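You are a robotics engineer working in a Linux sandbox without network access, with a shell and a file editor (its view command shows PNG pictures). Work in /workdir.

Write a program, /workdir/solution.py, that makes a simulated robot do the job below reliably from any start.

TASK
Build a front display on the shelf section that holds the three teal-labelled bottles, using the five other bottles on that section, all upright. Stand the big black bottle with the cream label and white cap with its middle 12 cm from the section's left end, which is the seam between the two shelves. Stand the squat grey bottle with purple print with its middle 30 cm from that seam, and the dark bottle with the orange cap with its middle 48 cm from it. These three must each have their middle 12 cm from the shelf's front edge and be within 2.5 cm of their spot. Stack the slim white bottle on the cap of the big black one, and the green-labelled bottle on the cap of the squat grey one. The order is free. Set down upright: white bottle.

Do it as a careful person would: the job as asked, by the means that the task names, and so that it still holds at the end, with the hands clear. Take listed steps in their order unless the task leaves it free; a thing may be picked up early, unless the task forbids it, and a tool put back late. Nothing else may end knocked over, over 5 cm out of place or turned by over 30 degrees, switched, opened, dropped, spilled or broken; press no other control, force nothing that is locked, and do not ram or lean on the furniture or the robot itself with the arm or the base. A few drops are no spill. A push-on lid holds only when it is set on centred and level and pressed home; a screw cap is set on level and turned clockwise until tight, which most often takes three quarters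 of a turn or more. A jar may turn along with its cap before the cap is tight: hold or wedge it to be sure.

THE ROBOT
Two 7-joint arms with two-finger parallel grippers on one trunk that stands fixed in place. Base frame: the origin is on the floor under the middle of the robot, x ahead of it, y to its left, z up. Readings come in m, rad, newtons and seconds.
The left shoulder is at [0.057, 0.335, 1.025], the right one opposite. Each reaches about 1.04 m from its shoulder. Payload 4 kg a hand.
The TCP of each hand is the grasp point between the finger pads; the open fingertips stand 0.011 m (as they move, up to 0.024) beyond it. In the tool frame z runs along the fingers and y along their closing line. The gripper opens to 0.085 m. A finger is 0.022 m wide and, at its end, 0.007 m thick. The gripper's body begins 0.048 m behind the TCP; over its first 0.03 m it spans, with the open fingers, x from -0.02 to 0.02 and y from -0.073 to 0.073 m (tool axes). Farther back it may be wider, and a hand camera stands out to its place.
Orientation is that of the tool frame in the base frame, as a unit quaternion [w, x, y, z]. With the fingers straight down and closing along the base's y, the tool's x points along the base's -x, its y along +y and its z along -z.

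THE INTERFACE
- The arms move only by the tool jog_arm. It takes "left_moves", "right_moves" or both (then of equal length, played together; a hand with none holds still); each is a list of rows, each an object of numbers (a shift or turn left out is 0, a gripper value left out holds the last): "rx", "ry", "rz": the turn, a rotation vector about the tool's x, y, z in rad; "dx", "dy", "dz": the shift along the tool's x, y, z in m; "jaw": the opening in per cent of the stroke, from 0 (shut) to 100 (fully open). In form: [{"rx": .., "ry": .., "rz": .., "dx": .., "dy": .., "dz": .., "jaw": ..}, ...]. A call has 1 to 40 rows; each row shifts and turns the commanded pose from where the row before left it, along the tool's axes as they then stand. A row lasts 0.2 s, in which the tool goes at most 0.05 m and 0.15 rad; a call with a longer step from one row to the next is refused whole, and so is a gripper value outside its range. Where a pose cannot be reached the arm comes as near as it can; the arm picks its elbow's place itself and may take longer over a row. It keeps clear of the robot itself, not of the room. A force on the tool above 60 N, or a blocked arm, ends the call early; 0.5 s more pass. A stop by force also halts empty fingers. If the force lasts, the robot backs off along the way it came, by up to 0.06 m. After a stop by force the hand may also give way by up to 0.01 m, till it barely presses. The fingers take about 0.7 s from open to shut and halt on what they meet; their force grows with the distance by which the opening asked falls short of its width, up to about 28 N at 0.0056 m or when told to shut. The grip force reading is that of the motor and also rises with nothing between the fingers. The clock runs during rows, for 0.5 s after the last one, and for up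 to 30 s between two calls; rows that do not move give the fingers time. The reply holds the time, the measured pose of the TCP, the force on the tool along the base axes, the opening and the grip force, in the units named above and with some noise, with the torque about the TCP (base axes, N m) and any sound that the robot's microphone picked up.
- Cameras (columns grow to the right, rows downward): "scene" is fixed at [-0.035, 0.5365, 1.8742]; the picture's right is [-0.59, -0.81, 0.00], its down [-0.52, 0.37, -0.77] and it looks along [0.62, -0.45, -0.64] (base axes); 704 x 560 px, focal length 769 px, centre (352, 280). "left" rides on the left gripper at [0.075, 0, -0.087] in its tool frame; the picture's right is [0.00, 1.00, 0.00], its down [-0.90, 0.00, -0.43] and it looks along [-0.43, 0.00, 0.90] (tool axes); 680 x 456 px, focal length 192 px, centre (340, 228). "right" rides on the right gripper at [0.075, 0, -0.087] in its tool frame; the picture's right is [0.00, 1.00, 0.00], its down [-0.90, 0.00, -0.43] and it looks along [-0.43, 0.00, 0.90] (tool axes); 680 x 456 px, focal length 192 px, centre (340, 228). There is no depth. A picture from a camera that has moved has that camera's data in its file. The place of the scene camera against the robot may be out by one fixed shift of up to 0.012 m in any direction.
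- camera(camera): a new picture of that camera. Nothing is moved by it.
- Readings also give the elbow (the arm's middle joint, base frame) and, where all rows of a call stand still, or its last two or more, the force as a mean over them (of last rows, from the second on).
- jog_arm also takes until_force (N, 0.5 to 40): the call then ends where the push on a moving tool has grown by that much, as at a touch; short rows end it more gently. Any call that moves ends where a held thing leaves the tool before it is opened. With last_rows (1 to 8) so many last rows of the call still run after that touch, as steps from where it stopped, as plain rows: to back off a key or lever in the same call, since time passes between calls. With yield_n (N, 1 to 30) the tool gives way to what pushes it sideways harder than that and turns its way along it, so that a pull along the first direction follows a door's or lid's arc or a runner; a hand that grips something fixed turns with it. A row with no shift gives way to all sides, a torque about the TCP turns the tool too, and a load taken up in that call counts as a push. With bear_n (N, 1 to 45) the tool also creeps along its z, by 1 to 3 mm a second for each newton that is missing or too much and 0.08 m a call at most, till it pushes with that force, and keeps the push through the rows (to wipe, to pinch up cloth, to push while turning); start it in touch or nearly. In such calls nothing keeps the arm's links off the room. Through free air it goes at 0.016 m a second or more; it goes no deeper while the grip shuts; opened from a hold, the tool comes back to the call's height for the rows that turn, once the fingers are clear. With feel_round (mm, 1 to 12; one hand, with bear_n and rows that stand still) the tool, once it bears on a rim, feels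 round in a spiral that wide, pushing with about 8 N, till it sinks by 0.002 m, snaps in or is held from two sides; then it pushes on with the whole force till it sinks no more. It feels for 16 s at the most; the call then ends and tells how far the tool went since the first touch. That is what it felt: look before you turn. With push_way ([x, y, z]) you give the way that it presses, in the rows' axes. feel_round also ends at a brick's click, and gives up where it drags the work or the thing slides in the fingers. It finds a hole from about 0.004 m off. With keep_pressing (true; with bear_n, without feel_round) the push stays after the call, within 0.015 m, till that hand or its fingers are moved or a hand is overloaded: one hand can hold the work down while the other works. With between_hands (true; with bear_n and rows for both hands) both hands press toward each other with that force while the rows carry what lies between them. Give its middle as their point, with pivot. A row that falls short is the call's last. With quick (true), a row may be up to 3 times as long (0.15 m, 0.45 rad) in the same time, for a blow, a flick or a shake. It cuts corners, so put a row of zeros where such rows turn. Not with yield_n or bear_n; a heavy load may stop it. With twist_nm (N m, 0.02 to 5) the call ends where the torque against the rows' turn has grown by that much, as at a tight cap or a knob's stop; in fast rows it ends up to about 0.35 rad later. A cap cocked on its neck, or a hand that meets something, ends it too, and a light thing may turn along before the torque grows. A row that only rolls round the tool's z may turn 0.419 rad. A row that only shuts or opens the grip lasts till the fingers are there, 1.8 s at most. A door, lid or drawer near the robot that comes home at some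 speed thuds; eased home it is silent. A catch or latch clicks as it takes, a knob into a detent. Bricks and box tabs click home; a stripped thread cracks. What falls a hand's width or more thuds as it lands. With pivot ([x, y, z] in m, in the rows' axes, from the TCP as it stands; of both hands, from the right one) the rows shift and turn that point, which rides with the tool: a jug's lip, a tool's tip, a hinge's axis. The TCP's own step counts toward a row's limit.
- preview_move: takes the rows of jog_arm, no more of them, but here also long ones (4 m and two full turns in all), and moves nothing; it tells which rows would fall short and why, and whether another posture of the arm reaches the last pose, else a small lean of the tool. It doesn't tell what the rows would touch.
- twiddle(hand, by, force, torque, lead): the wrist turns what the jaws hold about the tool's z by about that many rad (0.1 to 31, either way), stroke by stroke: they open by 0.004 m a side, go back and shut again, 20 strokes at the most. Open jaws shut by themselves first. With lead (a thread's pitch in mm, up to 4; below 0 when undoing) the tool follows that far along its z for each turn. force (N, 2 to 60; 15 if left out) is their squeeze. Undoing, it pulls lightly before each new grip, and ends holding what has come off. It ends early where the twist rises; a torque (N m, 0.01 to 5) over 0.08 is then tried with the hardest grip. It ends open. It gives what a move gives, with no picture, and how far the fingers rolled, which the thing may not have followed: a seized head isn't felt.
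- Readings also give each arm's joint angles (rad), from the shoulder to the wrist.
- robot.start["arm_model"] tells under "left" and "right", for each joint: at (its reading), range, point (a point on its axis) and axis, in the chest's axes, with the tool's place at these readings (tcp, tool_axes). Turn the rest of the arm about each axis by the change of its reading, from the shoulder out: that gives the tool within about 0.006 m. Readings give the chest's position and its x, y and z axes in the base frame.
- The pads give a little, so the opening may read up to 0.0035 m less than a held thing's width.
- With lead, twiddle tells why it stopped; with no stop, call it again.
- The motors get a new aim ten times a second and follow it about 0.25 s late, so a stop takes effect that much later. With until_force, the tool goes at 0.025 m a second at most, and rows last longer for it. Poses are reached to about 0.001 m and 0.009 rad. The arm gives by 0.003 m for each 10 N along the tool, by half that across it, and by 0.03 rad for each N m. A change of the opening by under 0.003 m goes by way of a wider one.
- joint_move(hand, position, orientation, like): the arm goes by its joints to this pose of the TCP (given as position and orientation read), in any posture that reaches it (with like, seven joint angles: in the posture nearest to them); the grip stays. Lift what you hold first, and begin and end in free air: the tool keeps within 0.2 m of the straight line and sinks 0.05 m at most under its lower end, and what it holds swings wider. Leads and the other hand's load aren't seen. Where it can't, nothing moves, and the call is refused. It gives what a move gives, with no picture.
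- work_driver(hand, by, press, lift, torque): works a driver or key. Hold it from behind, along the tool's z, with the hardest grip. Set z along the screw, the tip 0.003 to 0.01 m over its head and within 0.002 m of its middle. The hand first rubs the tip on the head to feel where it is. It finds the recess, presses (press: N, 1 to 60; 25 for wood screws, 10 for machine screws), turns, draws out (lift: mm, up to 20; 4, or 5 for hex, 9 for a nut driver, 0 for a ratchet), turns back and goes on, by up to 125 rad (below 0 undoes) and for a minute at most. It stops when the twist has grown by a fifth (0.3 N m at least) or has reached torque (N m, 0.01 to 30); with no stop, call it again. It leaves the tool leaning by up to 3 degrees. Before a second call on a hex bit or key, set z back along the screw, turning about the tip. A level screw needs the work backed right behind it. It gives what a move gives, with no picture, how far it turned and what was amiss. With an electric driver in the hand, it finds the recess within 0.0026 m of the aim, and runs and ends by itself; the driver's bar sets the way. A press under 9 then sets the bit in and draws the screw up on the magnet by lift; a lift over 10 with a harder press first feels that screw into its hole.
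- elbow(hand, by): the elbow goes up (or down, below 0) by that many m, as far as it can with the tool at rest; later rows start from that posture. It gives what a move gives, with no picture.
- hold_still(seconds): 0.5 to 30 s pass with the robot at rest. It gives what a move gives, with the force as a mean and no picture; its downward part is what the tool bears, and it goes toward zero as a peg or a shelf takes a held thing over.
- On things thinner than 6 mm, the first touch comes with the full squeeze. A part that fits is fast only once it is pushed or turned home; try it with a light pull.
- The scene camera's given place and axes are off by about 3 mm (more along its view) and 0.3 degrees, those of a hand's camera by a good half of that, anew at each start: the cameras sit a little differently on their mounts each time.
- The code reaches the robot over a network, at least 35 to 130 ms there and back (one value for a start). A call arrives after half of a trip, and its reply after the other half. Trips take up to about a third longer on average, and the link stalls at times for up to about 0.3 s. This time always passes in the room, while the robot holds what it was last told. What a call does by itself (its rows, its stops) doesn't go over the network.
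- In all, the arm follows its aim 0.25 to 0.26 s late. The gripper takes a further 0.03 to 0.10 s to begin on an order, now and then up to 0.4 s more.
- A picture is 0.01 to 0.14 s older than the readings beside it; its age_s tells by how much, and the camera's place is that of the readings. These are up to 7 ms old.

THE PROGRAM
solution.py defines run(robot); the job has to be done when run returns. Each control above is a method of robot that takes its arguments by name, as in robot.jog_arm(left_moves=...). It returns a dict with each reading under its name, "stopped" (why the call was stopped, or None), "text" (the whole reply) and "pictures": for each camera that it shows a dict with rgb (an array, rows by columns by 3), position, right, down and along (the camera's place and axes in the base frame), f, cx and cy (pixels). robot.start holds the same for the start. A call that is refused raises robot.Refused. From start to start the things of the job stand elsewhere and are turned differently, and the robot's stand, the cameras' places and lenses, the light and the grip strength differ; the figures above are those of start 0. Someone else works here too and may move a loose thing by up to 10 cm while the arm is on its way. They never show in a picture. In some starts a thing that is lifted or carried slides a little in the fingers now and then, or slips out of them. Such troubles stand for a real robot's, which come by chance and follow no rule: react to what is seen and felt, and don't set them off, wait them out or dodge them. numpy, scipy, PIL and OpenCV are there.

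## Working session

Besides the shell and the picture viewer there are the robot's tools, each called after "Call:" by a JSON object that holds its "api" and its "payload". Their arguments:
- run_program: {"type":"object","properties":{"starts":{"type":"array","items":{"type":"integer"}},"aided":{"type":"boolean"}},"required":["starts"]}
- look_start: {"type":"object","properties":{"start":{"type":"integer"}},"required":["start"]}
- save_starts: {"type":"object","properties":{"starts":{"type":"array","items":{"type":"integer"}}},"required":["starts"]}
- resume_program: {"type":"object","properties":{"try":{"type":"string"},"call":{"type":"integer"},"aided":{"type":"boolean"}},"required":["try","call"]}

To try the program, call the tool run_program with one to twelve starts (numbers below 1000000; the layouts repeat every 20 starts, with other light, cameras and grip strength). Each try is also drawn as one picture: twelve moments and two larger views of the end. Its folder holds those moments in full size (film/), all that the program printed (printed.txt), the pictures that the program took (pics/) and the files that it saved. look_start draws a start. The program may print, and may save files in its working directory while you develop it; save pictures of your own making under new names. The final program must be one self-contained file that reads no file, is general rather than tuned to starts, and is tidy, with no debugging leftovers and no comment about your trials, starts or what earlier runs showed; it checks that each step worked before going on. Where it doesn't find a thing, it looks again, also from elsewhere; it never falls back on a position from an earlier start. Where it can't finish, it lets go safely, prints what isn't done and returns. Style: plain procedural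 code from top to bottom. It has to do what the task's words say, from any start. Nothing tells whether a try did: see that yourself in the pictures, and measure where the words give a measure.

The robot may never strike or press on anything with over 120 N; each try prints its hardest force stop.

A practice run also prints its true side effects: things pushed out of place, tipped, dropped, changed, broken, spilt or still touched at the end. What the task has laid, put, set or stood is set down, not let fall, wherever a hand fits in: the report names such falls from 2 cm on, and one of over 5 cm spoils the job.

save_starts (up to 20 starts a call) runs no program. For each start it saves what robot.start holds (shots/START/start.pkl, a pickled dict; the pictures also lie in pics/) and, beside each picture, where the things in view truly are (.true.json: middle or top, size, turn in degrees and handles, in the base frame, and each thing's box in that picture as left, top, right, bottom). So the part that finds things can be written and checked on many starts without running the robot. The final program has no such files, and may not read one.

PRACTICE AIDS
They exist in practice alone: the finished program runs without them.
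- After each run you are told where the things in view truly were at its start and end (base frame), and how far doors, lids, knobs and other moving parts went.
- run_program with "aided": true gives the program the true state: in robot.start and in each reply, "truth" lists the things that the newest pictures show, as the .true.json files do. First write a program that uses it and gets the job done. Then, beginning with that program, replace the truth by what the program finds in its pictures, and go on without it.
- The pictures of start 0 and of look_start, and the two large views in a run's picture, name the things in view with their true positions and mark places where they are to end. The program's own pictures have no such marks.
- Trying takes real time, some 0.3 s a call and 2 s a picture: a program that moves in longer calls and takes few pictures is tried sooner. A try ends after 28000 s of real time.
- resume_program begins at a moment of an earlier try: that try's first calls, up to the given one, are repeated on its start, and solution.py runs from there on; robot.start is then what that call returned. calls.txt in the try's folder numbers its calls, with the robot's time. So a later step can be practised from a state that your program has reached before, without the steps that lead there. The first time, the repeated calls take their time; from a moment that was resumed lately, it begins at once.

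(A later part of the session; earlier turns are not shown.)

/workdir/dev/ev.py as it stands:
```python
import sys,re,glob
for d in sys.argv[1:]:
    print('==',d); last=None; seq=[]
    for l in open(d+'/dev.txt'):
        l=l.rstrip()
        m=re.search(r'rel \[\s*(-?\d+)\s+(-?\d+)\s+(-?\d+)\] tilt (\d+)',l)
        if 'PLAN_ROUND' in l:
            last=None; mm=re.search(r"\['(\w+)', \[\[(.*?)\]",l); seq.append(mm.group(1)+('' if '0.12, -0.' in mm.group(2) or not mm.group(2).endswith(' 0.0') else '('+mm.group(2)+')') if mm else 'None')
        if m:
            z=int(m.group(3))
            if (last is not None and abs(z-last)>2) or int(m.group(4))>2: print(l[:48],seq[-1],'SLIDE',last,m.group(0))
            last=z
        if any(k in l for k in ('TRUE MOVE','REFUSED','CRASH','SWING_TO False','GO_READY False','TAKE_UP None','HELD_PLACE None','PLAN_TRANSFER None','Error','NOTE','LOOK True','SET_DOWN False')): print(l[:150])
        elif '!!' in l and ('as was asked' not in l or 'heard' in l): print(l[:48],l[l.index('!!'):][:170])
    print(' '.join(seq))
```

```bash
cd /workdir && python3 dev/ev.py runs/013* | cut -c1-170
```

```text
== runs/013_start1
  86.1    jog_a r [ 0.156 -0.314  0.065] w 50.4  orange(0.17, -0.51, 0.0) SLIDE -47 rel [  6   1 -51] tilt 2
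 246.7    jog_a l [ 0.13  -0.208  0.11 ] w 44.5  white SLIDE -46 rel [  3   1 -50] tilt 1
 246.7 NOTE fake drop white [ 0.13  -0.205  0.113]
 248.1 TRUE MOVE white [ 0.133 -0.207  0.059] -> [ 0.116 -0.21   0.024] [ 0.948  0.316 -0.024] 90
 249.7    jog_a l [ 0.13  -0.208  0.11 ] w 0.0 q white SLIDE -50 rel [-15  -3 -87] tilt 90
 252.8    jog_a l [ 0.117 -0.12   0.209] w 0.0 q white SLIDE -87 rel [  -2  -91 -186] tilt 90
 252.8 NOTE slid 0.000
 252.8 SET_DOWN False cpu 0.9
 257.1 LOOK True cpu 0.2
 257.1 NOTE missing {'white'}
 259.5 NOTE missing {'white'}
 263.8 TRUE MOVE white [ 0.115 -0.21   0.023] -> [ 0.158 -0.196 -0.023] [0. 0. 1.] 90
 272.8 TRUE MOVE white [ 0.158 -0.196 -0.023] -> [ 0.115 -0.21   0.023] [0.949 0.316 0.   ] 90
 285.3 TRUE MOVE white [ 0.115 -0.21   0.023] -> [ 0.158 -0.196 -0.023] [0. 0. 1.] 90
 325.9 TRUE MOVE white [ 0.158 -0.196 -0.023] -> [ 0.115 -0.21   0.023] [0.949 0.316 0.   ] 90
 336.2    jog_a l [ 0.154 -0.198  0.029] w 44.7  white SLIDE None rel [-39 -12  -7] tilt 90
 338.6    jog_a l [ 0.155 -0.198  0.044] w 44.7  white SLIDE -7 rel [-39  -8 -20] tilt 90
 346.1    jog_a l [ 0.115 -0.122  0.205] w 44.4  white SLIDE -20 rel [ 21  13 -50] tilt 1
 350.6    jog_a l [ 0.114 -0.122  0.164] w 44.4  white SLIDE -50 rel [ 20  12 -46] tilt 0
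 354.7 LOOK True cpu 0.3
 389.6    jog_a l [ 0.13  -0.11   0.209] w 44.4  white SLIDE -46 rel [  5   0 -76] tilt 1
 389.6 NOTE slid 0.027
 393.9    jog_a l [0.193 0.004 0.199] w 44.4 q [ white SLIDE -76 rel [  9   0 -73] tilt 4
 397.1    jog_a l [ 0.115 -0.121  0.237] w 44.4  white SLIDE -73 rel [ 10   1 -73] tilt 4
 397.1 NOTE slid 0.022
 400.4    jog_a l [ 0.115 -0.12   0.232] w 44.4  white SLIDE -73 rel [  8   0 -72] tilt 4
 405.0    jog_a l [ 0.115 -0.12   0.191] w 44.4  white SLIDE -72 rel [  8   0 -72] tilt 3
 505.3 NOTE fake drop green [ 0.107 -0.346  0.177]
 506.6    jog_a r [ 0.107 -0.359  0.171] w 55.9  !! ['heard: thud']
 506.6 TRUE MOVE green [ 0.112 -0.358  0.126] -> [ 0.19  -0.348  0.001] [0. 0. 1.] 1
 508.2    jog_a r [ 0.107 -0.359  0.17 ] w 0.0 q green SLIDE -45 rel [  83   11 -171] tilt 0
 510.2    jog_a r [ 0.116 -0.301  0.178] w 0.0 q green SLIDE -171 rel [  74  -47 -178] tilt 0
 510.2 NOTE slid 0.000
 510.2 SET_DOWN False cpu 1.0
 514.5 LOOK True cpu 0.3
 514.5 NOTE missing {'green'}
 516.9 NOTE missing {'green'}
 575.7    jog_a r [ 0.118 -0.481  0.067] w 50.5  orange SLIDE -48 rel [  6   0 -67] tilt 1
 575.7 NOTE slid 0.019
 575.7 SET_DOWN False cpu 1.0
orange(0.17, -0.51, 0.0) green(0.23, -0.81, 0.0) black white white white grey green orange None None
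== runs/013_start40000
 247.2 NOTE fake drop white [ 0.15  -0.187  0.184]
 248.4    jog_a l [ 0.151 -0.189  0.174] w 50.4  !! ['heard: thud']
 248.4 TRUE MOVE white [ 0.155 -0.188  0.129] -> [ 0.196 -0.19   0.031] [ 0.997 -0.024 -0.073] 94
 249.9    jog_a l [ 0.151 -0.189  0.174] w 0.1 q white SLIDE -45 rel [  36    1 -151] tilt 90
 249.9 TRUE MOVE white [ 0.196 -0.19   0.031] -> [ 0.188 -0.188  0.023] [ 0.999 -0.049  0.   ] 90
 252.3    jog_a l [ 0.114 -0.12   0.208] w 0.1 q white SLIDE -151 rel [  74  -68 -185] tilt 90
 252.3 NOTE slid 0.000
 252.3 SET_DOWN False cpu 0.9
 256.6 LOOK True cpu 0.2
 256.6 NOTE missing {'white'}
 259.1 NOTE missing {'white'}
 262.4 TRUE MOVE white [ 0.188 -0.188  0.023] -> [ 0.233 -0.19  -0.023] [0. 0. 1.] 90
 269.9 TRUE MOVE white [ 0.233 -0.19  -0.023] -> [ 0.188 -0.188  0.023] [ 0.999 -0.049  0.   ] 90
 277.1 TRUE MOVE white [ 0.188 -0.188  0.023] -> [ 0.233 -0.19  -0.023] [0. 0. 1.] 90
 329.2 TRUE MOVE white [ 0.233 -0.19  -0.023] -> [ 0.188 -0.188  0.023] [ 0.999 -0.049  0.   ] 90
 340.1    jog_a l [ 0.23  -0.192  0.028] w 44.4  white SLIDE None rel [-41   2  -6] tilt 90
 342.5    jog_a l [ 0.23  -0.192  0.044] w 44.4  white SLIDE -6 rel [-41   1  -6] tilt 90
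 348.4    jog_a l [ 0.104 -0.222  0.11 ] w 44.4  white SLIDE -6 rel [-19   4 -37] tilt 35
 352.4    jog_a l [ 0.111 -0.115  0.204] w 44.4  white SLIDE -37 rel [  6  -3 -42] tilt 0
 397.6    jog_a r [ 0.096 -0.519  0.06 ] w 53.3  grey SLIDE -42 rel [  6   1 -48] tilt 1
 397.6 NOTE slid 0.006
 459.0 NOTE fake drop green [ 0.116 -0.407  0.063]
 460.4 TRUE MOVE green [ 0.118 -0.405  0.019] -> [ 0.138 -0.395  0.026] [0.9   0.437 0.   ] 90
 462.1    jog_a r [ 0.113 -0.407  0.062] w 0.0 q green SLIDE -43 rel [ 25  11 -36] tilt 90
 465.5    jog_a r [ 0.114 -0.298  0.177] w 0.0 q green SLIDE -36 rel [  22  -79 -151] tilt 90
 465.5 TRUE MOVE green [ 0.138 -0.395  0.026] -> [ 0.135 -0.377  0.026] [0.923 0.385 0.   ] 90
 465.5 NOTE slid 0.000
 465.5 SET_DOWN False cpu 0.9
 469.8 LOOK True cpu 0.3
 469.8 NOTE missing {'green'}
 472.1 LOOK True cpu 0.4
 472.1 NOTE missing {'green'}
 475.6 TRUE MOVE green [ 0.135 -0.377  0.026] -> [ 0.176 -0.36  -0.018] [0. 0. 1.] 90
 487.4 TRUE MOVE green [ 0.176 -0.36  -0.018] -> [ 0.135 -0.377  0.026] [0.923 0.385 0.   ] 90
 490.6 TRUE MOVE green [ 0.135 -0.377  0.026] -> [ 0.176 -0.36  -0.018] [0. 0. 1.] 90
 527.8 TRUE MOVE green [ 0.176 -0.36  -0.018] -> [ 0.135 -0.377  0.026] [0.923 0.385 0.   ] 90
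 548.9 TRUE MOVE green [ 0.135 -0.377  0.026] -> [ 0.176 -0.36  -0.018] [0. 0. 1.] 90
 563.5 TRUE MOVE green [ 0.176 -0.36  -0.018] -> [ 0.135 -0.377  0.026] [0.923 0.385 0.   ] 90
 566.8 TRUE MOVE green [ 0.135 -0.377  0.026] -> [ 0.176 -0.36  -0.018] [0. 0. 1.] 90
orange(0.17, -0.51, 0.0) green(0.23, -0.81, 0.0) black white white grey green orange None None
== runs/013_start40103
 254.2 NOTE fake drop white [ 0.113 -0.21   0.066]
 255.6 TRUE MOVE white [ 0.115 -0.208  0.018] -> [ 0.107 -0.211  0.   ] [0. 0. 1.] 0
 257.3    jog_a l [ 0.112 -0.209  0.066] w 44.4  white SLIDE -46 rel [ -4  -3 -65] tilt 0
 260.8 NOTE slid 0.019
 366.2 NOTE fake drop green [ 0.114 -0.341  0.18 ]
 367.4    jog_a l [ 0.112 -0.353  0.174] w 57.1  !! ['heard: thud']
 367.4 TRUE MOVE green [ 0.115 -0.353  0.131] -> [ 0.114 -0.353 -0.   ] [0. 0. 1.] 0
 368.9    jog_a l [ 0.112 -0.353  0.174] w 0.0 q green SLIDE -43 rel [   2    0 -174] tilt 0
 370.9    jog_a l [ 0.114 -0.298  0.177] w 0.0 q green SLIDE -174 rel [   0  -55 -177] tilt 0
 370.9 NOTE slid 0.000
 370.9 SET_DOWN False cpu 0.8
 375.2 LOOK True cpu 0.3
 375.2 NOTE missing {'green'}
 377.5 NOTE missing {'green'}
 458.0 NOTE other posture [ 0.13 -0.83 -0.37  2.13 -0.32  0.03  0.53]
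green(0.17, -0.51, 0.0) orange(0.23, -0.81, 0.0) black white grey green green orange None None
== runs/013_start40206
 240.2 NOTE fake drop white [ 0.13  -0.212  0.104]
 241.5 TRUE MOVE white [ 0.135 -0.213  0.051] -> [ 0.134 -0.213  0.   ] [0. 0. 1.] 0
 242.9    jog_a l [ 0.128 -0.215  0.099] w 35.8  white SLIDE -48 rel [  6   2 -98] tilt 0
 246.0 TRUE MOVE black [ 0.119 -0.121  0.   ] -> [ 0.106 -0.08   0.   ] [0. 0. 1.] 1
 255.2 SET_DOWN False cpu 2.4
 259.2 TRUE MOVE black [ 0.106 -0.078  0.   ] -> [ 0.1   -0.084  0.   ] [0. 0. 1.] 0
 259.2 NOTE slid 0.052
 259.2 SET_DOWN False cpu 1.0
 263.2 NOTE slid 0.000
 263.2 NOTE missing {'black'}
 266.0 NOTE missing {'black'}
 267.8 NOTE slid 0.000
 267.8 NOTE missing {'black'}
 271.9 NOTE slid 0.000
 271.9 NOTE missing {'black'}
 274.6 NOTE slid 0.000
 274.6 NOTE missing {'black'}
 277.3 NOTE missing {'black'}
 279.1 NOTE slid 0.000
 279.1 NOTE missing {'black'}
 280.8 SET_DOWN False cpu 7.0
 284.4 TRUE MOVE black [ 0.099 -0.085  0.   ] -> [ 0.101 -0.081  0.007] [0.223 0.061 0.973] 13
 284.4 NOTE missing {'black'}
 286.2 NOTE missing {'black'}
 290.1 NOTE missing {'black'}
 292.0 NOTE missing {'black'}
 293.7 SET_DOWN False cpu 2.7
 297.3 NOTE slid 0.000
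 297.3 NOTE missing {'black'}
 299.8 NOTE slid 0.000
 299.8 NOTE missing {'black'}
 302.6 NOTE slid 0.000
 302.6 NOTE missing {'black'}
 305.3 NOTE slid 0.000
 305.3 NOTE missing {'black'}
 308.0 NOTE slid 0.000
 308.0 NOTE missing {'black'}
 310.8 NOTE slid 0.000
 310.8 NOTE missing {'black'}
 313.4 NOTE slid 0.000
 313.4 NOTE missing {'black'}
 316.0 NOTE slid 0.000
 316.0 NOTE missing {'black'}
 318.7 NOTE slid 0.000
 318.7 NOTE missing {'black'}
 321.4 NOTE slid 0.000
 321.4 NOTE missing {'black'}
 324.1 NOTE slid 0.000
 324.1 NOTE missing {'black'}
 326.7 NOTE slid 0.000
 326.7 NOTE missing {'black'}
 329.4 NOTE slid 0.000
 329.4 NOTE missing {'black'}
 332.3 NOTE slid 0.000
 332.3 NOTE missing {'black'}
 335.0 NOTE slid 0.000
 335.0 NOTE missing {'black'}
 337.8 NOTE slid 0.000
 337.8 NOTE missing {'black'}
 337.8 SET_DOWN False cpu 20.8
 342.2 TRUE MOVE black [ 0.098 -0.087  0.008] -> [ 0.09  -0.16   0.031] [ 0.924 -0.382  0.   ] 90
 342.2 TRUE MOVE black [ 0.09  -0.16   0.031] -> [ 0.084 -0.174  0.031] [ 0.924 -0.382  0.   ] 90
 342.2 NOTE missing {'black'}
 345.2 TRUE MOVE black [ 0.084 -0.174  0.031] -> [ 0.035 -0.291  0.031] [ 0.924 -0.382  0.   ] 90
 345.2 NOTE missing {'black'}
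 348.2 TRUE MOVE black [ 0.035 -0.291  0.031] -> [ 0.027 -0.31   0.031] [ 0.924 -0.382  0.   ] 90
 348.2 NOTE missing {'black'}
 351.1 NOTE missing {'black'}
 355.5 LOOK True cpu 0.3
 355.5 NOTE missing {'black'}
 358.2 LOOK True cpu 0.2
 358.2 NOTE missing {'black'}
 362.2 TRUE MOVE black [ 0.026 -0.311  0.031] -> [ 0.078 -0.333 -0.026] [0. 0. 1.] 90
 369.1 TRUE MOVE black [ 0.078 -0.333 -0.026] -> [ 0.026 -0.311  0.031] [ 0.924 -0.382  0.   ] 90
 372.3 TRUE MOVE black [ 0.026 -0.311  0.031] -> [ 0.078 -0.333 -0.026] [0. 0. 1.] 90
 378.4 TRUE MOVE black [ 0.078 -0.333 -0.026] -> [ 0.026 -0.311  0.031] [ 0.924 -0.382  0.   ] 90
 389.8 TRUE MOVE black [ 0.026 -0.311  0.031] -> [ 0.078 -0.333 -0.026] [0. 0. 1.] 90
green(0.17, -0.51, 0.0) orange(0.11, -0.75, 0.0) black white orange(0.11, -0.75, 0.0) orange(0.11, -0.75, 0.0) orange(0.11, -0.75, 0.0) orange(0.11, -0.75, 0.0) orange(0.
== runs/013_start40311
 222.9 NOTE fake drop white [ 0.106 -0.182  0.202]
 224.0    jog_a l [ 0.104 -0.191  0.197] w 49.5  !! ['heard: thud, thud']
 224.0 TRUE MOVE white [ 0.11  -0.189  0.149] -> [ 0.081 -0.171  0.021] [-0.823  0.548  0.15 ] 82
 225.6    jog_a l [ 0.104 -0.191  0.197] w 0.0 q white SLIDE -48 rel [ -19   17 -174] tilt 90
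 225.6 TRUE MOVE white [ 0.081 -0.171  0.021] -> [ 0.085 -0.173  0.023] [-0.828  0.56   0.   ] 90
 227.8    jog_a l [ 0.113 -0.12   0.211] w 0.0 q white SLIDE -174 rel [ -29  -53 -188] tilt 90
 227.8 NOTE slid 0.000
 227.8 SET_DOWN False cpu 1.0
 232.0 LOOK True cpu 0.2
 232.0 NOTE missing {'white'}
 234.0 LOOK True cpu 0.2
 234.0 NOTE missing {'white'}
 256.5 TRUE MOVE white [ 0.085 -0.173  0.023] -> [ 0.047 -0.148 -0.023] [0. 0. 1.] 90
 262.5 TRUE MOVE white [ 0.047 -0.148 -0.023] -> [ 0.085 -0.173  0.023] [-0.828  0.56   0.   ] 90
 304.5    jog_a l [ 0.048 -0.148  0.028] w 44.5  white SLIDE None rel [ 38 -24  -6] tilt 90
 306.7    jog_a l [ 0.048 -0.148  0.046] w 44.5  white SLIDE -6 rel [ 37 -24  -6] tilt 90
 316.6    jog_a l [ 0.114 -0.152  0.212] w 44.5  white SLIDE -6 rel [  4  -5 -44] tilt 6
 415.1 NOTE fake drop green [ 0.113 -0.384  0.125]
 416.3 TRUE MOVE green [ 0.116 -0.383  0.072] -> [ 0.115 -0.384 -0.   ] [0. 0. 1.] 0
 417.9    jog_a r [ 0.111 -0.386  0.117] w 0.0 q green SLIDE -45 rel [   4    2 -117] tilt 0
 420.5    jog_a r [ 0.116 -0.302  0.179] w 0.0 q green SLIDE -117 rel [  -1  -82 -179] tilt 0
 420.5 NOTE slid 0.000
 420.5 SET_DOWN False cpu 1.0
 424.6 LOOK True cpu 0.3
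 424.6 NOTE missing {'green'}
 427.0 NOTE missing {'green'}
green(0.17, -0.51, 0.0) orange(0.11, -0.75, 0.0) black white white grey green green orange None None
== runs/013_start40415
 145.9    jog_a r [ 0.098 -0.491  0.061] w 51.5  green(0.23, -0.81, 0.0) SLIDE -44 rel [  5   0 -48] tilt 1
 148.9 NOTE slid 0.004
 242.7    jog_a l [ 0.174 -0.228  0.065] w 44.3  white SLIDE -46 rel [  7   1 -63] tilt 7
 242.7 NOTE slid 0.016
 245.8    jog_a l [ 0.175 -0.228  0.08 ] w 44.7  white SLIDE -63 rel [  4   1 -78] tilt 1
 245.8 NOTE slid 0.016
 245.8 SET_DOWN False cpu 1.2
 301.8 NOTE fake drop white [ 0.109 -0.204  0.121]
 303.0 TRUE MOVE white [ 0.115 -0.202  0.065] -> [ 0.114 -0.202  0.   ] [0. 0. 1.] 0
 304.4    jog_a l [ 0.111 -0.203  0.11 ] w 34.7  white SLIDE -45 rel [   3    1 -110] tilt 0
 307.5 TRUE MOVE black [ 0.118 -0.12   0.   ] -> [ 0.127 -0.092  0.032] [0.285 0.958 0.   ] 89
 307.5 TRUE MOVE black [ 0.127 -0.092  0.032] -> [ 0.126 -0.096  0.031] [0.285 0.958 0.   ] 90
 307.5 NOTE slid 0.066
 312.8 SET_DOWN False cpu 2.2
 327.9 TRUE MOVE black [ 0.126 -0.096  0.031] -> [ 0.142 -0.042 -0.026] [0. 0. 1.] 90
 327.9 LOOK True cpu 0.2
 327.9 NOTE missing {'black'}
 335.3 TRUE MOVE black [ 0.142 -0.042 -0.026] -> [ 0.126 -0.096  0.031] [0.285 0.958 0.   ] 90
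 354.6 TRUE MOVE black [ 0.126 -0.096  0.031] -> [ 0.142 -0.042 -0.026] [0. 0. 1.] 90
 364.5 TRUE MOVE black [ 0.142 -0.042 -0.026] -> [ 0.126 -0.096  0.031] [0.285 0.958 0.   ] 90
 380.2 TRUE MOVE black [ 0.126 -0.096  0.031] -> [ 0.142 -0.042 -0.026] [0. 0. 1.] 90
 419.3 TRUE MOVE black [ 0.142 -0.042 -0.026] -> [ 0.126 -0.096  0.031] [0.285 0.958 0.   ] 90
 478.2 TRUE MOVE black [ 0.126 -0.096  0.031] -> [ 0.142 -0.042 -0.026] [0. 0. 1.] 90
 504.1 NOTE fake drop green [ 0.116 -0.384  0.088]
 505.5 TRUE MOVE green [ 0.12  -0.383  0.038] -> [ 0.138 -0.38   0.026] [0.72  0.694 0.   ] 90
 507.2    jog_a r [ 0.116 -0.384  0.081] w 0.0 q green SLIDE -43 rel [ 14  13 -55] tilt 90
 507.2 TRUE MOVE green [ 0.138 -0.38   0.026] -> [ 0.13  -0.371  0.026] [0.72  0.694 0.   ] 90
 510.3    jog_a r [ 0.115 -0.298  0.177] w 0.0 q green SLIDE -55 rel [  16  -72 -151] tilt 90
 510.3 NOTE slid 0.000
 510.3 SET_DOWN False cpu 0.9
 514.6 LOOK True cpu 0.2
 514.6 NOTE missing {'green'}
 517.0 LOOK True cpu 0.2
 517.0 NOTE missing {'green'}
 520.3 TRUE MOVE black [ 0.142 -0.042 -0.026] -> [ 0.126 -0.096  0.031] [0.285 0.958 0.   ] 90
 520.3 TRUE MOVE green [ 0.13  -0.371  0.026] -> [ 0.162 -0.34  -0.018] [0. 0. 1.] 90
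 531.3 TRUE MOVE green [ 0.162 -0.34  -0.018] -> [ 0.13  -0.371  0.026] [0.72  0.694 0.   ] 90
 540.5 TRUE MOVE green [ 0.13  -0.371  0.026] -> [ 0.162 -0.34  -0.018] [0. 0. 1.] 90
 543.8 TRUE MOVE black [ 0.126 -0.096  0.031] -> [ 0.142 -0.042 -0.026] [0. 0. 1.] 90
 553.5 TRUE MOVE black [ 0.142 -0.042 -0.026] -> [ 0.126 -0.096  0.031] [0.285 0.958 0.   ] 90
 567.3 TRUE MOVE black [ 0.126 -0.096  0.031] -> [ 0.142 -0.042 -0.026] [0. 0. 1.] 90
 576.2 TRUE MOVE green [ 0.162 -0.34  -0.018] -> [ 0.13  -0.371  0.026] [0.72  0.694 0.   ] 90
 591.2 TRUE MOVE green [ 0.13  -0.371  0.026] -> [ 0.162 -0.34  -0.018] [0. 0. 1.] 90
 600.2 TRUE MOVE black [ 0.142 -0.042 -0.026] -> [ 0.126 -0.096  0.031] [0.285 0.958 0.   ] 90
 605.8 TRUE MOVE green [ 0.162 -0.34  -0.018] -> [ 0.13  -0.371  0.026] [0.72  0.694 0.   ] 90
 626.5 TRUE MOVE green [ 0.13  -0.371  0.026] -> [ 0.162 -0.34  -0.018] [0. 0. 1.] 90
 643.5 TRUE MOVE black [ 0.126 -0.096  0.031] -> [ 0.142 -0.042 -0.026] [0. 0. 1.] 90
 643.5 TRUE MOVE green [ 0.162 -0.34  -0.018] -> [ 0.13  -0.371  0.026] [0.72  0.694 0.   ] 90
 647.4 TRUE MOVE black [ 0.142 -0.042 -0.026] -> [ 0.126 -0.096  0.031] [0.285 0.958 0.   ] 90
 647.4 TRUE MOVE green [ 0.13  -0.371  0.026] -> [ 0.162 -0.34  -0.018] [0. 0. 1.] 90
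 656.2 TRUE MOVE green [ 0.162 -0.34  -0.018] -> [ 0.13  -0.371  0.026] [0.72  0.694 0.   ] 90
 659.3 TRUE MOVE green [ 0.13  -0.371  0.026] -> [ 0.162 -0.34  -0.018] [0. 0. 1.] 90
 688.6 TRUE MOVE green [ 0.162 -0.34  -0.018] -> [ 0.13  -0.371  0.026] [0.72  0.694 0.   ] 90
 695.2 TRUE MOVE green [ 0.13  -0.371  0.026] -> [ 0.162 -0.34  -0.018] [0. 0. 1.] 90
 707.8 TRUE MOVE green [ 0.162 -0.34  -0.018] -> [ 0.13  -0.371  0.026] [0.72  0.694 0.   ] 90
 710.9 TRUE MOVE green [ 0.13  -0.371  0.026] -> [ 0.162 -0.34  -0.018] [0. 0. 1.] 90
 740.2 TRUE MOVE black [ 0.126 -0.096  0.031] -> [ 0.142 -0.042 -0.026] [0. 0. 1.] 90
 740.2 TRUE MOVE green [ 0.162 -0.34  -0.018] -> [ 0.13  -0.371  0.026] [0.72  0.694 0.   ] 90
 742.7 TRUE MOVE green [ 0.13  -0.371  0.026] -> [ 0.162 -0.34  -0.018] [0. 0. 1.] 90
 745.7 TRUE MOVE black [ 0.142 -0.042 -0.026] -> [ 0.126 -0.096  0.031] [0.285 0.958 0.   ] 90
 757.6 TRUE MOVE green [ 0.162 -0.34  -0.018] -> [ 0.13  -0.371  0.026] [0.72  0.694 0.   ] 90
 760.7 TRUE MOVE green [ 0.13  -0.371  0.026] -> [ 0.162 -0.34  -0.018] [0. 0. 1.] 90
 790.6 TRUE MOVE black [ 0.126 -0.096  0.031] -> [ 0.142 -0.042 -0.026] [0. 0. 1.] 90
 790.6 TRUE MOVE green [ 0.162 -0.34  -0.018] -> [ 0.13  -0.371  0.026] [0.72  0.694 0.   ] 90
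 793.0 TRUE MOVE green [ 0.13  -0.371  0.026] -> [ 0.162 -0.34  -0.018] [0. 0. 1.] 90
 796.0 TRUE MOVE black [ 0.142 -0.042 -0.026] -> [ 0.126 -0.096  0.031] [0.285 0.958 0.   ] 90
 807.9 TRUE MOVE green [ 0.162 -0.34  -0.018] -> [ 0.13  -0.371  0.026] [0.72  0.694 0.   ] 90
 811.0 TRUE MOVE green [ 0.13  -0.371  0.026] -> [ 0.162 -0.34  -0.018] [0. 0. 1.] 90
 824.2 NOTE slid 0.006
 830.2 NOTE slid 0.000
 840.6 TRUE MOVE green [ 0.162 -0.34  -0.018] -> [ 0.13  -0.371  0.026] [0.72  0.694 0.   ] 90
 847.2 TRUE MOVE green [ 0.13  -0.371  0.026] -> [ 0.162 -0.34  -0.018] [0. 0. 1.] 90
 859.5 TRUE MOVE green [ 0.162 -0.34  -0.018] -> [ 0.13  -0.371  0.026] [0.72  0.694 0.   ] 90
 862.7 TRUE MOVE green [ 0.13  -0.371  0.026] -> [ 0.162 -0.34  -0.018] [0. 0. 1.] 90
 892.0 TRUE MOVE black [ 0.126 -0.096  0.031] -> [ 0.142 -0.042 -0.026] [0. 0. 1.] 90
 892.0 TRUE MOVE green [ 0.162 -0.34  -0.018] -> [ 0.13  -0.371  0.026] [0.72  0.694 0.   ] 90
 894.4 TRUE MOVE green [ 0.13  -0.371  0.026] -> [ 0.162 -0.34  -0.018] [0. 0. 1.] 90
 897.4 TRUE MOVE black [ 0.142 -0.042 -0.026] -> [ 0.126 -0.096  0.031] [0.285 0.958 0.   ] 90
 908.9 TRUE MOVE green [ 0.162 -0.34  -0.018] -> [ 0.13  -0.371  0.026] [0.72  0.694 0.   ] 90
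 912.0 TRUE MOVE green [ 0.13  -0.371  0.026] -> [ 0.162 -0.34  -0.018] [0. 0. 1.] 90
 925.7 NOTE slid 0.007
 931.7 NOTE slid 0.001
 942.5 TRUE MOVE black [ 0.126 -0.096  0.031] -> [ 0.142 -0.042 -0.026] [0. 0. 1.] 90
 942.5 TRUE MOVE green [ 0.162 -0.34  -0.018] -> [ 0.13  -0.371  0.026] [0.72  0.694 0.   ] 90
 944.9 TRUE MOVE green [ 0.13  -0.371  0.026] -> [ 0.162 -0.34  -0.018] [0. 0. 1.] 90
 947.9 TRUE MOVE black [ 0.142 -0.042 -0.026] -> [ 0.126 -0.096  0.031] [0.285 0.958 0.   ] 90
 959.6 TRUE MOVE green [ 0.162 -0.34  -0.018] -> [ 0.13  -0.371  0.026] [0.72  0.694 0.   ] 90
 962.7 TRUE MOVE green [ 0.13  -0.371  0.026] -> [ 0.162 -0.34  -0.018] [0. 0. 1.] 90
1007.8 TRUE MOVE green [ 0.162 -0.34  -0.018] -> [ 0.13  -0.371  0.026] [0.72  0.694 0.   ] 90
1010.9 TRUE MOVE green [ 0.13  -0.371  0.026] -> [ 0.162 -0.34  -0.018] [0. 0. 1.] 90
1040.5 TRUE MOVE black [ 0.126 -0.096  0.031] -> [ 0.142 -0.042 -0.026] [0. 0. 1.] 90
1040.5 TRUE MOVE green [ 0.162 -0.34  -0.018] -> [ 0.13  -0.371  0.026] [0.72  0.694 0.   ] 90
1042.9 TRUE MOVE green [ 0.13  -0.371  0.026] -> [ 0.162 -0.34  -0.018] [0. 0. 1.] 90
1045.9 TRUE MOVE black [ 0.142 -0.042 -0.026] -> [ 0.126 -0.096  0.031] [0.285 0.958 0.   ] 90
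1057.6 TRUE MOVE green [ 0.162 -0.34  -0.018] -> [ 0.13  -0.371  0.026] [0.72  0.694 0.   ] 90
1060.8 TRUE MOVE green [ 0.13  -0.371  0.026] -> [ 0.162 -0.34  -0.018] [0. 0. 1.] 90
1074.1 NOTE slid 0.004
1076.4 NOTE slid -0.001
1092.9 TRUE MOVE black [ 0.126 -0.096  0.031] -> [ 0.142 -0.042 -0.026] [0. 0. 1.] 90
1092.9 TRUE MOVE green [ 0.162 -0.34  -0.018] -> [ 0.13  -0.371  0.026] [0.72  0.694 0.   ] 90
1095.3 TRUE MOVE green [ 0.13  -0.371  0.026] -> [ 0.162 -0.34  -0.018] [0. 0. 1.] 90
1098.3 TRUE MOVE black [ 0.142 -0.042 -0.026] -> [ 0.126 -0.096  0.031] [0.285 0.958 0.   ] 90
1110.0 TRUE MOVE green [ 0.162 -0.34  -0.018] -> [ 0.13  -0.371  0.026] [0.72  0.694 0.   ] 90
1113.2 TRUE MOVE green [ 0.13  -0.371  0.026] -> [ 0.162 -0.34  -0.018] [0. 0. 1.] 90
1142.5 TRUE MOVE black [ 0.126 -0.096  0.031] -> [ 0.142 -0.042 -0.026] [0. 0. 1.] 90
1142.5 TRUE MOVE green [ 0.162 -0.34  -0.018] -> [ 0.13  -0.371  0.026] [0.72  0.694 0.   ] 90
1145.0 TRUE MOVE green [ 0.13  -0.371  0.026] -> [ 0.162 -0.34  -0.018] [0. 0. 1.] 90
1148.0 TRUE MOVE black [ 0.142 -0.042 -0.026] -> [ 0.126 -0.096  0.031] [0.285 0.958 0.   ] 90
1159.6 TRUE MOVE green [ 0.162 -0.34  -0.018] -> [ 0.13  -0.371  0.026] [0.72  0.694 0.   ] 90
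1162.7 TRUE MOVE green [ 0.13  -0.371  0.026] -> [ 0.162 -0.34  -0.018] [0. 0. 1.] 90
1191.9 TRUE MOVE black [ 0.126 -0.096  0.031] -> [ 0.142 -0.042 -0.026] [0. 0. 1.] 90
1191.9 TRUE MOVE green [ 0.162 -0.34  -0.018] -> [ 0.13  -0.371  0.026] [0.72  0.694 0.   ] 90
1194.4 TRUE MOVE green [ 0.13  -0.371  0.026] -> [ 0.162 -0.34  -0.018] [0. 0. 1.] 90
1197.4 TRUE MOVE black [ 0.142 -0.042 -0.026] -> [ 0.126 -0.096  0.031] [0.285 0.958 0.   ] 90
1209.1 TRUE MOVE green [ 0.162 -0.34  -0.018] -> [ 0.13  -0.371  0.026] [0.72  0.694 0.   ] 90
1212.2 TRUE MOVE green [ 0.13  -0.371  0.026] -> [ 0.162 -0.34  -0.018] [0. 0. 1.] 90
1241.3 TRUE MOVE black [ 0.126 -0.096  0.031] -> [ 0.142 -0.042 -0.026] [0. 0. 1.] 90
1241.3 TRUE MOVE green [ 0.162 -0.34  -0.018] -> [ 0.13  -0.371  0.026] [0.72  0.694 0.   ] 90
1243.7 TRUE MOVE green [ 0.13  -0.371  0.026] -> [ 0.162 -0.34  -0.018] [0. 0. 1.] 90
1246.8 TRUE MOVE black [ 0.142 -0.042 -0.026] -> [ 0.126 -0.096  0.031] [0.285 0.958 0.   ] 90
1258.5 TRUE MOVE green [ 0.162 -0.34  -0.018] -> [ 0.13  -0.371  0.026] [0.72  0.694 0.   ] 90
1261.7 TRUE MOVE green [ 0.13  -0.371  0.026] -> [ 0.162 -0.34  -0.018] [0. 0. 1.] 90
1290.8 TRUE MOVE black [ 0.126 -0.096  0.031] -> [ 0.142 -0.042 -0.026] [0. 0. 1.] 90
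1290.8 TRUE MOVE green [ 0.162 -0.34  -0.018] -> [ 0.13  -0.371  0.026] [0.72  0.694 0.   ] 90
1293.2 TRUE MOVE green [ 0.13  -0.371  0.026] -> [ 0.162 -0.34  -0.018] [0. 0. 1.] 90
1296.2 TRUE MOVE black [ 0.142 -0.042 -0.026] -> [ 0.126 -0.096  0.031] [0.285 0.958 0.   ] 90
1308.1 TRUE MOVE green [ 0.162 -0.34  -0.018] -> [ 0.13  -0.371  0.026] [0.72  0.694 0.   ] 90
1311.2 TRUE MOVE green [ 0.13  -0.371  0.026] -> [ 0.162 -0.34  -0.018] [0. 0. 1.] 90
1340.0 TRUE MOVE green [ 0.162 -0.34  -0.018] -> [ 0.13  -0.371  0.026] [0.72  0.694 0.   ] 90
1346.5 TRUE MOVE green [ 0.13  -0.371  0.026] -> [ 0.162 -0.34  -0.018] [0. 0. 1.] 90
1358.2 TRUE MOVE green [ 0.162 -0.34  -0.018] -> [ 0.13  -0.371  0.026] [0.72  0.694 0.   ] 90
1361.4 TRUE MOVE green [ 0.13  -0.371  0.026] -> [ 0.162 -0.34  -0.018] [0. 0. 1.] 90
1390.8 TRUE MOVE black [ 0.126 -0.096  0.031] -> [ 0.142 -0.042 -0.026] [0. 0. 1.] 90
1390.8 TRUE MOVE green [ 0.162 -0.34  -0.018] -> [ 0.13  -0.371  0.026] [0.72  0.694 0.   ] 90
1393.2 TRUE MOVE green [ 0.13  -0.371  0.026] -> [ 0.162 -0.34  -0.018] [0. 0. 1.] 90
1396.2 TRUE MOVE black [ 0.142 -0.042 -0.026] -> [ 0.126 -0.096  0.031] [0.285 0.958 0.   ] 90
1408.0 TRUE MOVE green [ 0.162 -0.34  -0.018] -> [ 0.13  -0.371  0.026] [0.72  0.694 0.   ] 90
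1411.2 TRUE MOVE green [ 0.13  -0.371  0.026] -> [ 0.162 -0.34  -0.018] [0. 0. 1.] 90
1440.4 TRUE MOVE black [ 0.126 -0.096  0.031] -> [ 0.142 -0.042 -0.026] [0. 0. 1.] 90
1440.4 TRUE MOVE green [ 0.162 -0.34  -0.018] -> [ 0.13  -0.371  0.026] [0.72  0.694 0.   ] 90
1442.8 TRUE MOVE green [ 0.13  -0.371  0.026] -> [ 0.162 -0.34  -0.018] [0. 0. 1.] 90
1445.8 TRUE MOVE black [ 0.142 -0.042 -0.026] -> [ 0.126 -0.096  0.031] [0.285 0.958 0.   ] 90
1457.5 TRUE MOVE green [ 0.162 -0.34  -0.018] -> [ 0.13  -0.371  0.026] [0.72  0.694 0.   ] 90
1460.7 TRUE MOVE green [ 0.13  -0.371  0.026] -> [ 0.162 -0.34  -0.018] [0. 0. 1.] 90
1505.9 TRUE MOVE green [ 0.162 -0.34  -0.018] -> [ 0.13  -0.371  0.026] [0.72  0.694 0.   ] 90
1509.0 TRUE MOVE green [ 0.13  -0.371  0.026] -> [ 0.162 -0.34  -0.018] [0. 0. 1.] 90
1538.2 TRUE MOVE black [ 0.126 -0.096  0.031] -> [ 0.142 -0.042 -0.026] [0. 0. 1.] 90
1538.2 TRUE MOVE green [ 0.162 -0.34  -0.018] -> [ 0.13  -0.371  0.026] [0.72  0.694 0.   ] 90
1540.7 TRUE MOVE green [ 0.13  -0.371  0.026] -> [ 0.162 -0.34  -0.018] [0. 0. 1.] 90
1543.7 TRUE MOVE black [ 0.142 -0.042 -0.026] -> [ 0.126 -0.096  0.031] [0.285 0.958 0.   ] 90
1555.8 TRUE MOVE green [ 0.162 -0.34  -0.018] -> [ 0.13  -0.371  0.026] [0.72  0.694 0.   ] 90
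1558.9 TRUE MOVE green [ 0.13  -0.371  0.026] -> [ 0.162 -0.34  -0.018] [0. 0. 1.] 90
1588.2 TRUE MOVE black [ 0.126 -0.096  0.031] -> [ 0.142 -0.042 -0.026] [0. 0. 1.] 90
1588.2 TRUE MOVE green [ 0.162 -0.34  -0.018] -> [ 0.13  -0.371  0.026] [0.72  0.694 0.   ] 90
1590.7 TRUE MOVE green [ 0.13  -0.371  0.026] -> [ 0.162 -0.34  -0.018] [0. 0. 1.] 90
1593.7 TRUE MOVE black [ 0.142 -0.042 -0.026] -> [ 0.126 -0.096  0.031] [0.285 0.958 0.   ] 90
1605.2 TRUE MOVE green [ 0.162 -0.34  -0.018] -> [ 0.13  -0.371  0.026] [0.72  0.694 0.   ] 90
1608.4 TRUE MOVE green [ 0.13  -0.371  0.026] -> [ 0.162 -0.34  -0.018] [0. 0. 1.] 90
1638.1 TRUE MOVE black [ 0.126 -0.096  0.031] -> [ 0.142 -0.042 -0.026] [0. 0. 1.] 90
1638.1 TRUE MOVE green [ 0.162 -0.34  -0.018] -> [ 0.13  -0.371  0.026] [0.72  0.694 0.   ] 90
1640.6 TRUE MOVE green [ 0.13  -0.371  0.026] -> [ 0.162 -0.34  -0.018] [0. 0. 1.] 90
1643.5 TRUE MOVE black [ 0.142 -0.042 -0.026] -> [ 0.126 -0.096  0.031] [0.285 0.958 0.   ] 90
1655.7 TRUE MOVE green [ 0.162 -0.34  -0.018] -> [ 0.13  -0.371  0.026] [0.72  0.694 0.   ] 90
1658.8 TRUE MOVE green [ 0.13  -0.371  0.026] -> [ 0.162 -0.34  -0.018] [0. 0. 1.] 90
1687.8 TRUE MOVE green [ 0.162 -0.34  -0.018] -> [ 0.13  -0.371  0.026] [0.72  0.694 0.   ] 90
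1694.4 TRUE MOVE green [ 0.13  -0.371  0.026] -> [ 0.162 -0.34  -0.018] [0. 0. 1.] 90
1706.3 TRUE MOVE green [ 0.162 -0.34  -0.018] -> [ 0.13  -0.371  0.026] [0.72  0.694 0.   ] 90
1709.5 TRUE MOVE green [ 0.13  -0.371  0.026] -> [ 0.162 -0.34  -0.018] [0. 0. 1.] 90
1722.7 NOTE slid 0.006
1725.1 NOTE slid -0.000
1728.0 NOTE slid 0.006
1733.8 NOTE slid -0.000
1744.3 TRUE MOVE black [ 0.126 -0.096  0.031] -> [ 0.142 -0.042 -0.026] [0. 0. 1.] 90
1744.3 TRUE MOVE green [ 0.162 -0.34  -0.018] -> [ 0.13  -0.371  0.026] [0.72  0.694 0.   ] 90
1746.7 TRUE MOVE green [ 0.13  -0.371  0.026] -> [ 0.162 -0.34  -0.018] [0. 0. 1.] 90
1749.7 TRUE MOVE black [ 0.142 -0.042 -0.026] -> [ 0.126 -0.096  0.031] [0.285 0.958 0.   ] 90
1761.4 TRUE MOVE green [ 0.162 -0.34  -0.018] -> [ 0.13  -0.371  0.026] [0.72  0.694 0.   ] 90
1764.5 TRUE MOVE green [ 0.13  -0.371  0.026] -> [ 0.162 -0.34  -0.018] [0. 0. 1.] 90
1777.8    jog_a l [ 0.227 -0.029  0.065] w 44.5  white(0.23, -0.03, 0.0) SLIDE -46 rel [  2   0 -51] tilt 2
1777.8 NOTE slid 0.005
1809.6 TRUE MOVE green [ 0.162 -0.34  -0.018] -> [ 0.13  -0.371  0.026] [0.72  0.694 0.   ] 90
1812.7 TRUE MOVE green [ 0.13  -0.371  0.026] -> [ 0.162 -0.34  -0.018] [0. 0. 1.] 90
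1855.2 TRUE MOVE black [ 0.126 -0.096  0.031] -> [ 0.142 -0.042 -0.026] [0. 0. 1.] 90
1860.5 TRUE MOVE green [ 0.162 -0.34  -0.018] -> [ 0.13  -0.371  0.026] [0.72  0.694 0.   ] 90
1863.0 TRUE MOVE black [ 0.142 -0.042 -0.026] -> [ 0.126 -0.096  0.031] [0.285 0.958 0.   ] 90
1863.0 TRUE MOVE green [ 0.13  -0.371  0.026] -> [ 0.162 -0.34  -0.018] [0. 0. 1.] 90
1876.9    jog_a l [ 0.228 -0.03   0.064] w 44.7  white(0.23, -0.03, 0.0) SLIDE -46 rel [  1   0 -50] tilt 1
1892.4 TRUE MOVE green [ 0.162 -0.34  -0.018] -> [ 0.13  -0.371  0.026] [0.72  0.694 0.   ] 90
1899.0 TRUE MOVE green [ 0.13  -0.371  0.026] -> [ 0.162 -0.34  -0.018] [0. 0. 1.] 90
1910.7 TRUE MOVE green [ 0.162 -0.34  -0.018] -> [ 0.13  -0.371  0.026] [0.72  0.694 0.   ] 90
1913.8 TRUE MOVE green [ 0.13  -0.371  0.026] -> [ 0.162 -0.34  -0.018] [0. 0. 1.] 90
1927.9 NOTE slid 0.006
1930.5 NOTE slid -0.000
1947.2 TRUE MOVE black [ 0.126 -0.096  0.031] -> [ 0.142 -0.042 -0.026] [0. 0. 1.] 90
1947.2 TRUE MOVE green [ 0.162 -0.34  -0.018] -> [ 0.13  -0.371  0.026] [0.72  0.694 0.   ] 90
1949.7 TRUE MOVE green [ 0.13  -0.371  0.026] -> [ 0.162 -0.34  -0.018] [0. 0. 1.] 90
1952.7 TRUE MOVE black [ 0.142 -0.042 -0.026] -> [ 0.126 -0.096  0.031] [0.285 0.958 0.   ] 90
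1964.7 TRUE MOVE green [ 0.162 -0.34  -0.018] -> [ 0.13  -0.371  0.026] [0.72  0.694 0.   ] 90
1967.8 TRUE MOVE green [ 0.13  -0.371  0.026] -> [ 0.162 -0.34  -0.018] [0. 0. 1.] 90
1997.5 TRUE MOVE black [ 0.126 -0.096  0.031] -> [ 0.142 -0.042 -0.026] [0. 0. 1.] 90
1997.5 TRUE MOVE green [ 0.162 -0.34  -0.018] -> [ 0.13  -0.371  0.026] [0.72  0.694 0.   ] 90
2000.0 TRUE MOVE green [ 0.13  -0.371  0.026] -> [ 0.162 -0.34  -0.018] [0. 0. 1.] 90
2003.0 TRUE MOVE black [ 0.142 -0.042 -0.026] -> [ 0.126 -0.096  0.031] [0.285 0.958 0.   ] 90
2014.9 TRUE MOVE green [ 0.162 -0.34  -0.018] -> [ 0.13  -0.371  0.026] [0.72  0.694 0.   ] 90
2018.1 TRUE MOVE green [ 0.13  -0.371  0.026] -> [ 0.162 -0.34  -0.018] [0. 0. 1.] 90
2046.8 TRUE MOVE green [ 0.162 -0.34  -0.018] -> [ 0.13  -0.371  0.026] [0.72  0.694 0.   ] 90
2053.3 TRUE MOVE green [ 0.13  -0.371  0.026] -> [ 0.162 -0.34  -0.018] [0. 0. 1.] 90
orange(0.17, -0.51, 0.0) green(0.23, -0.81, 0.0) black white white grey white(0.11, -0.21, 0.0) green orange white(0.23, -0.03, 0.0) white(0.23, -0.03, 0.0) white(0.23, -
```

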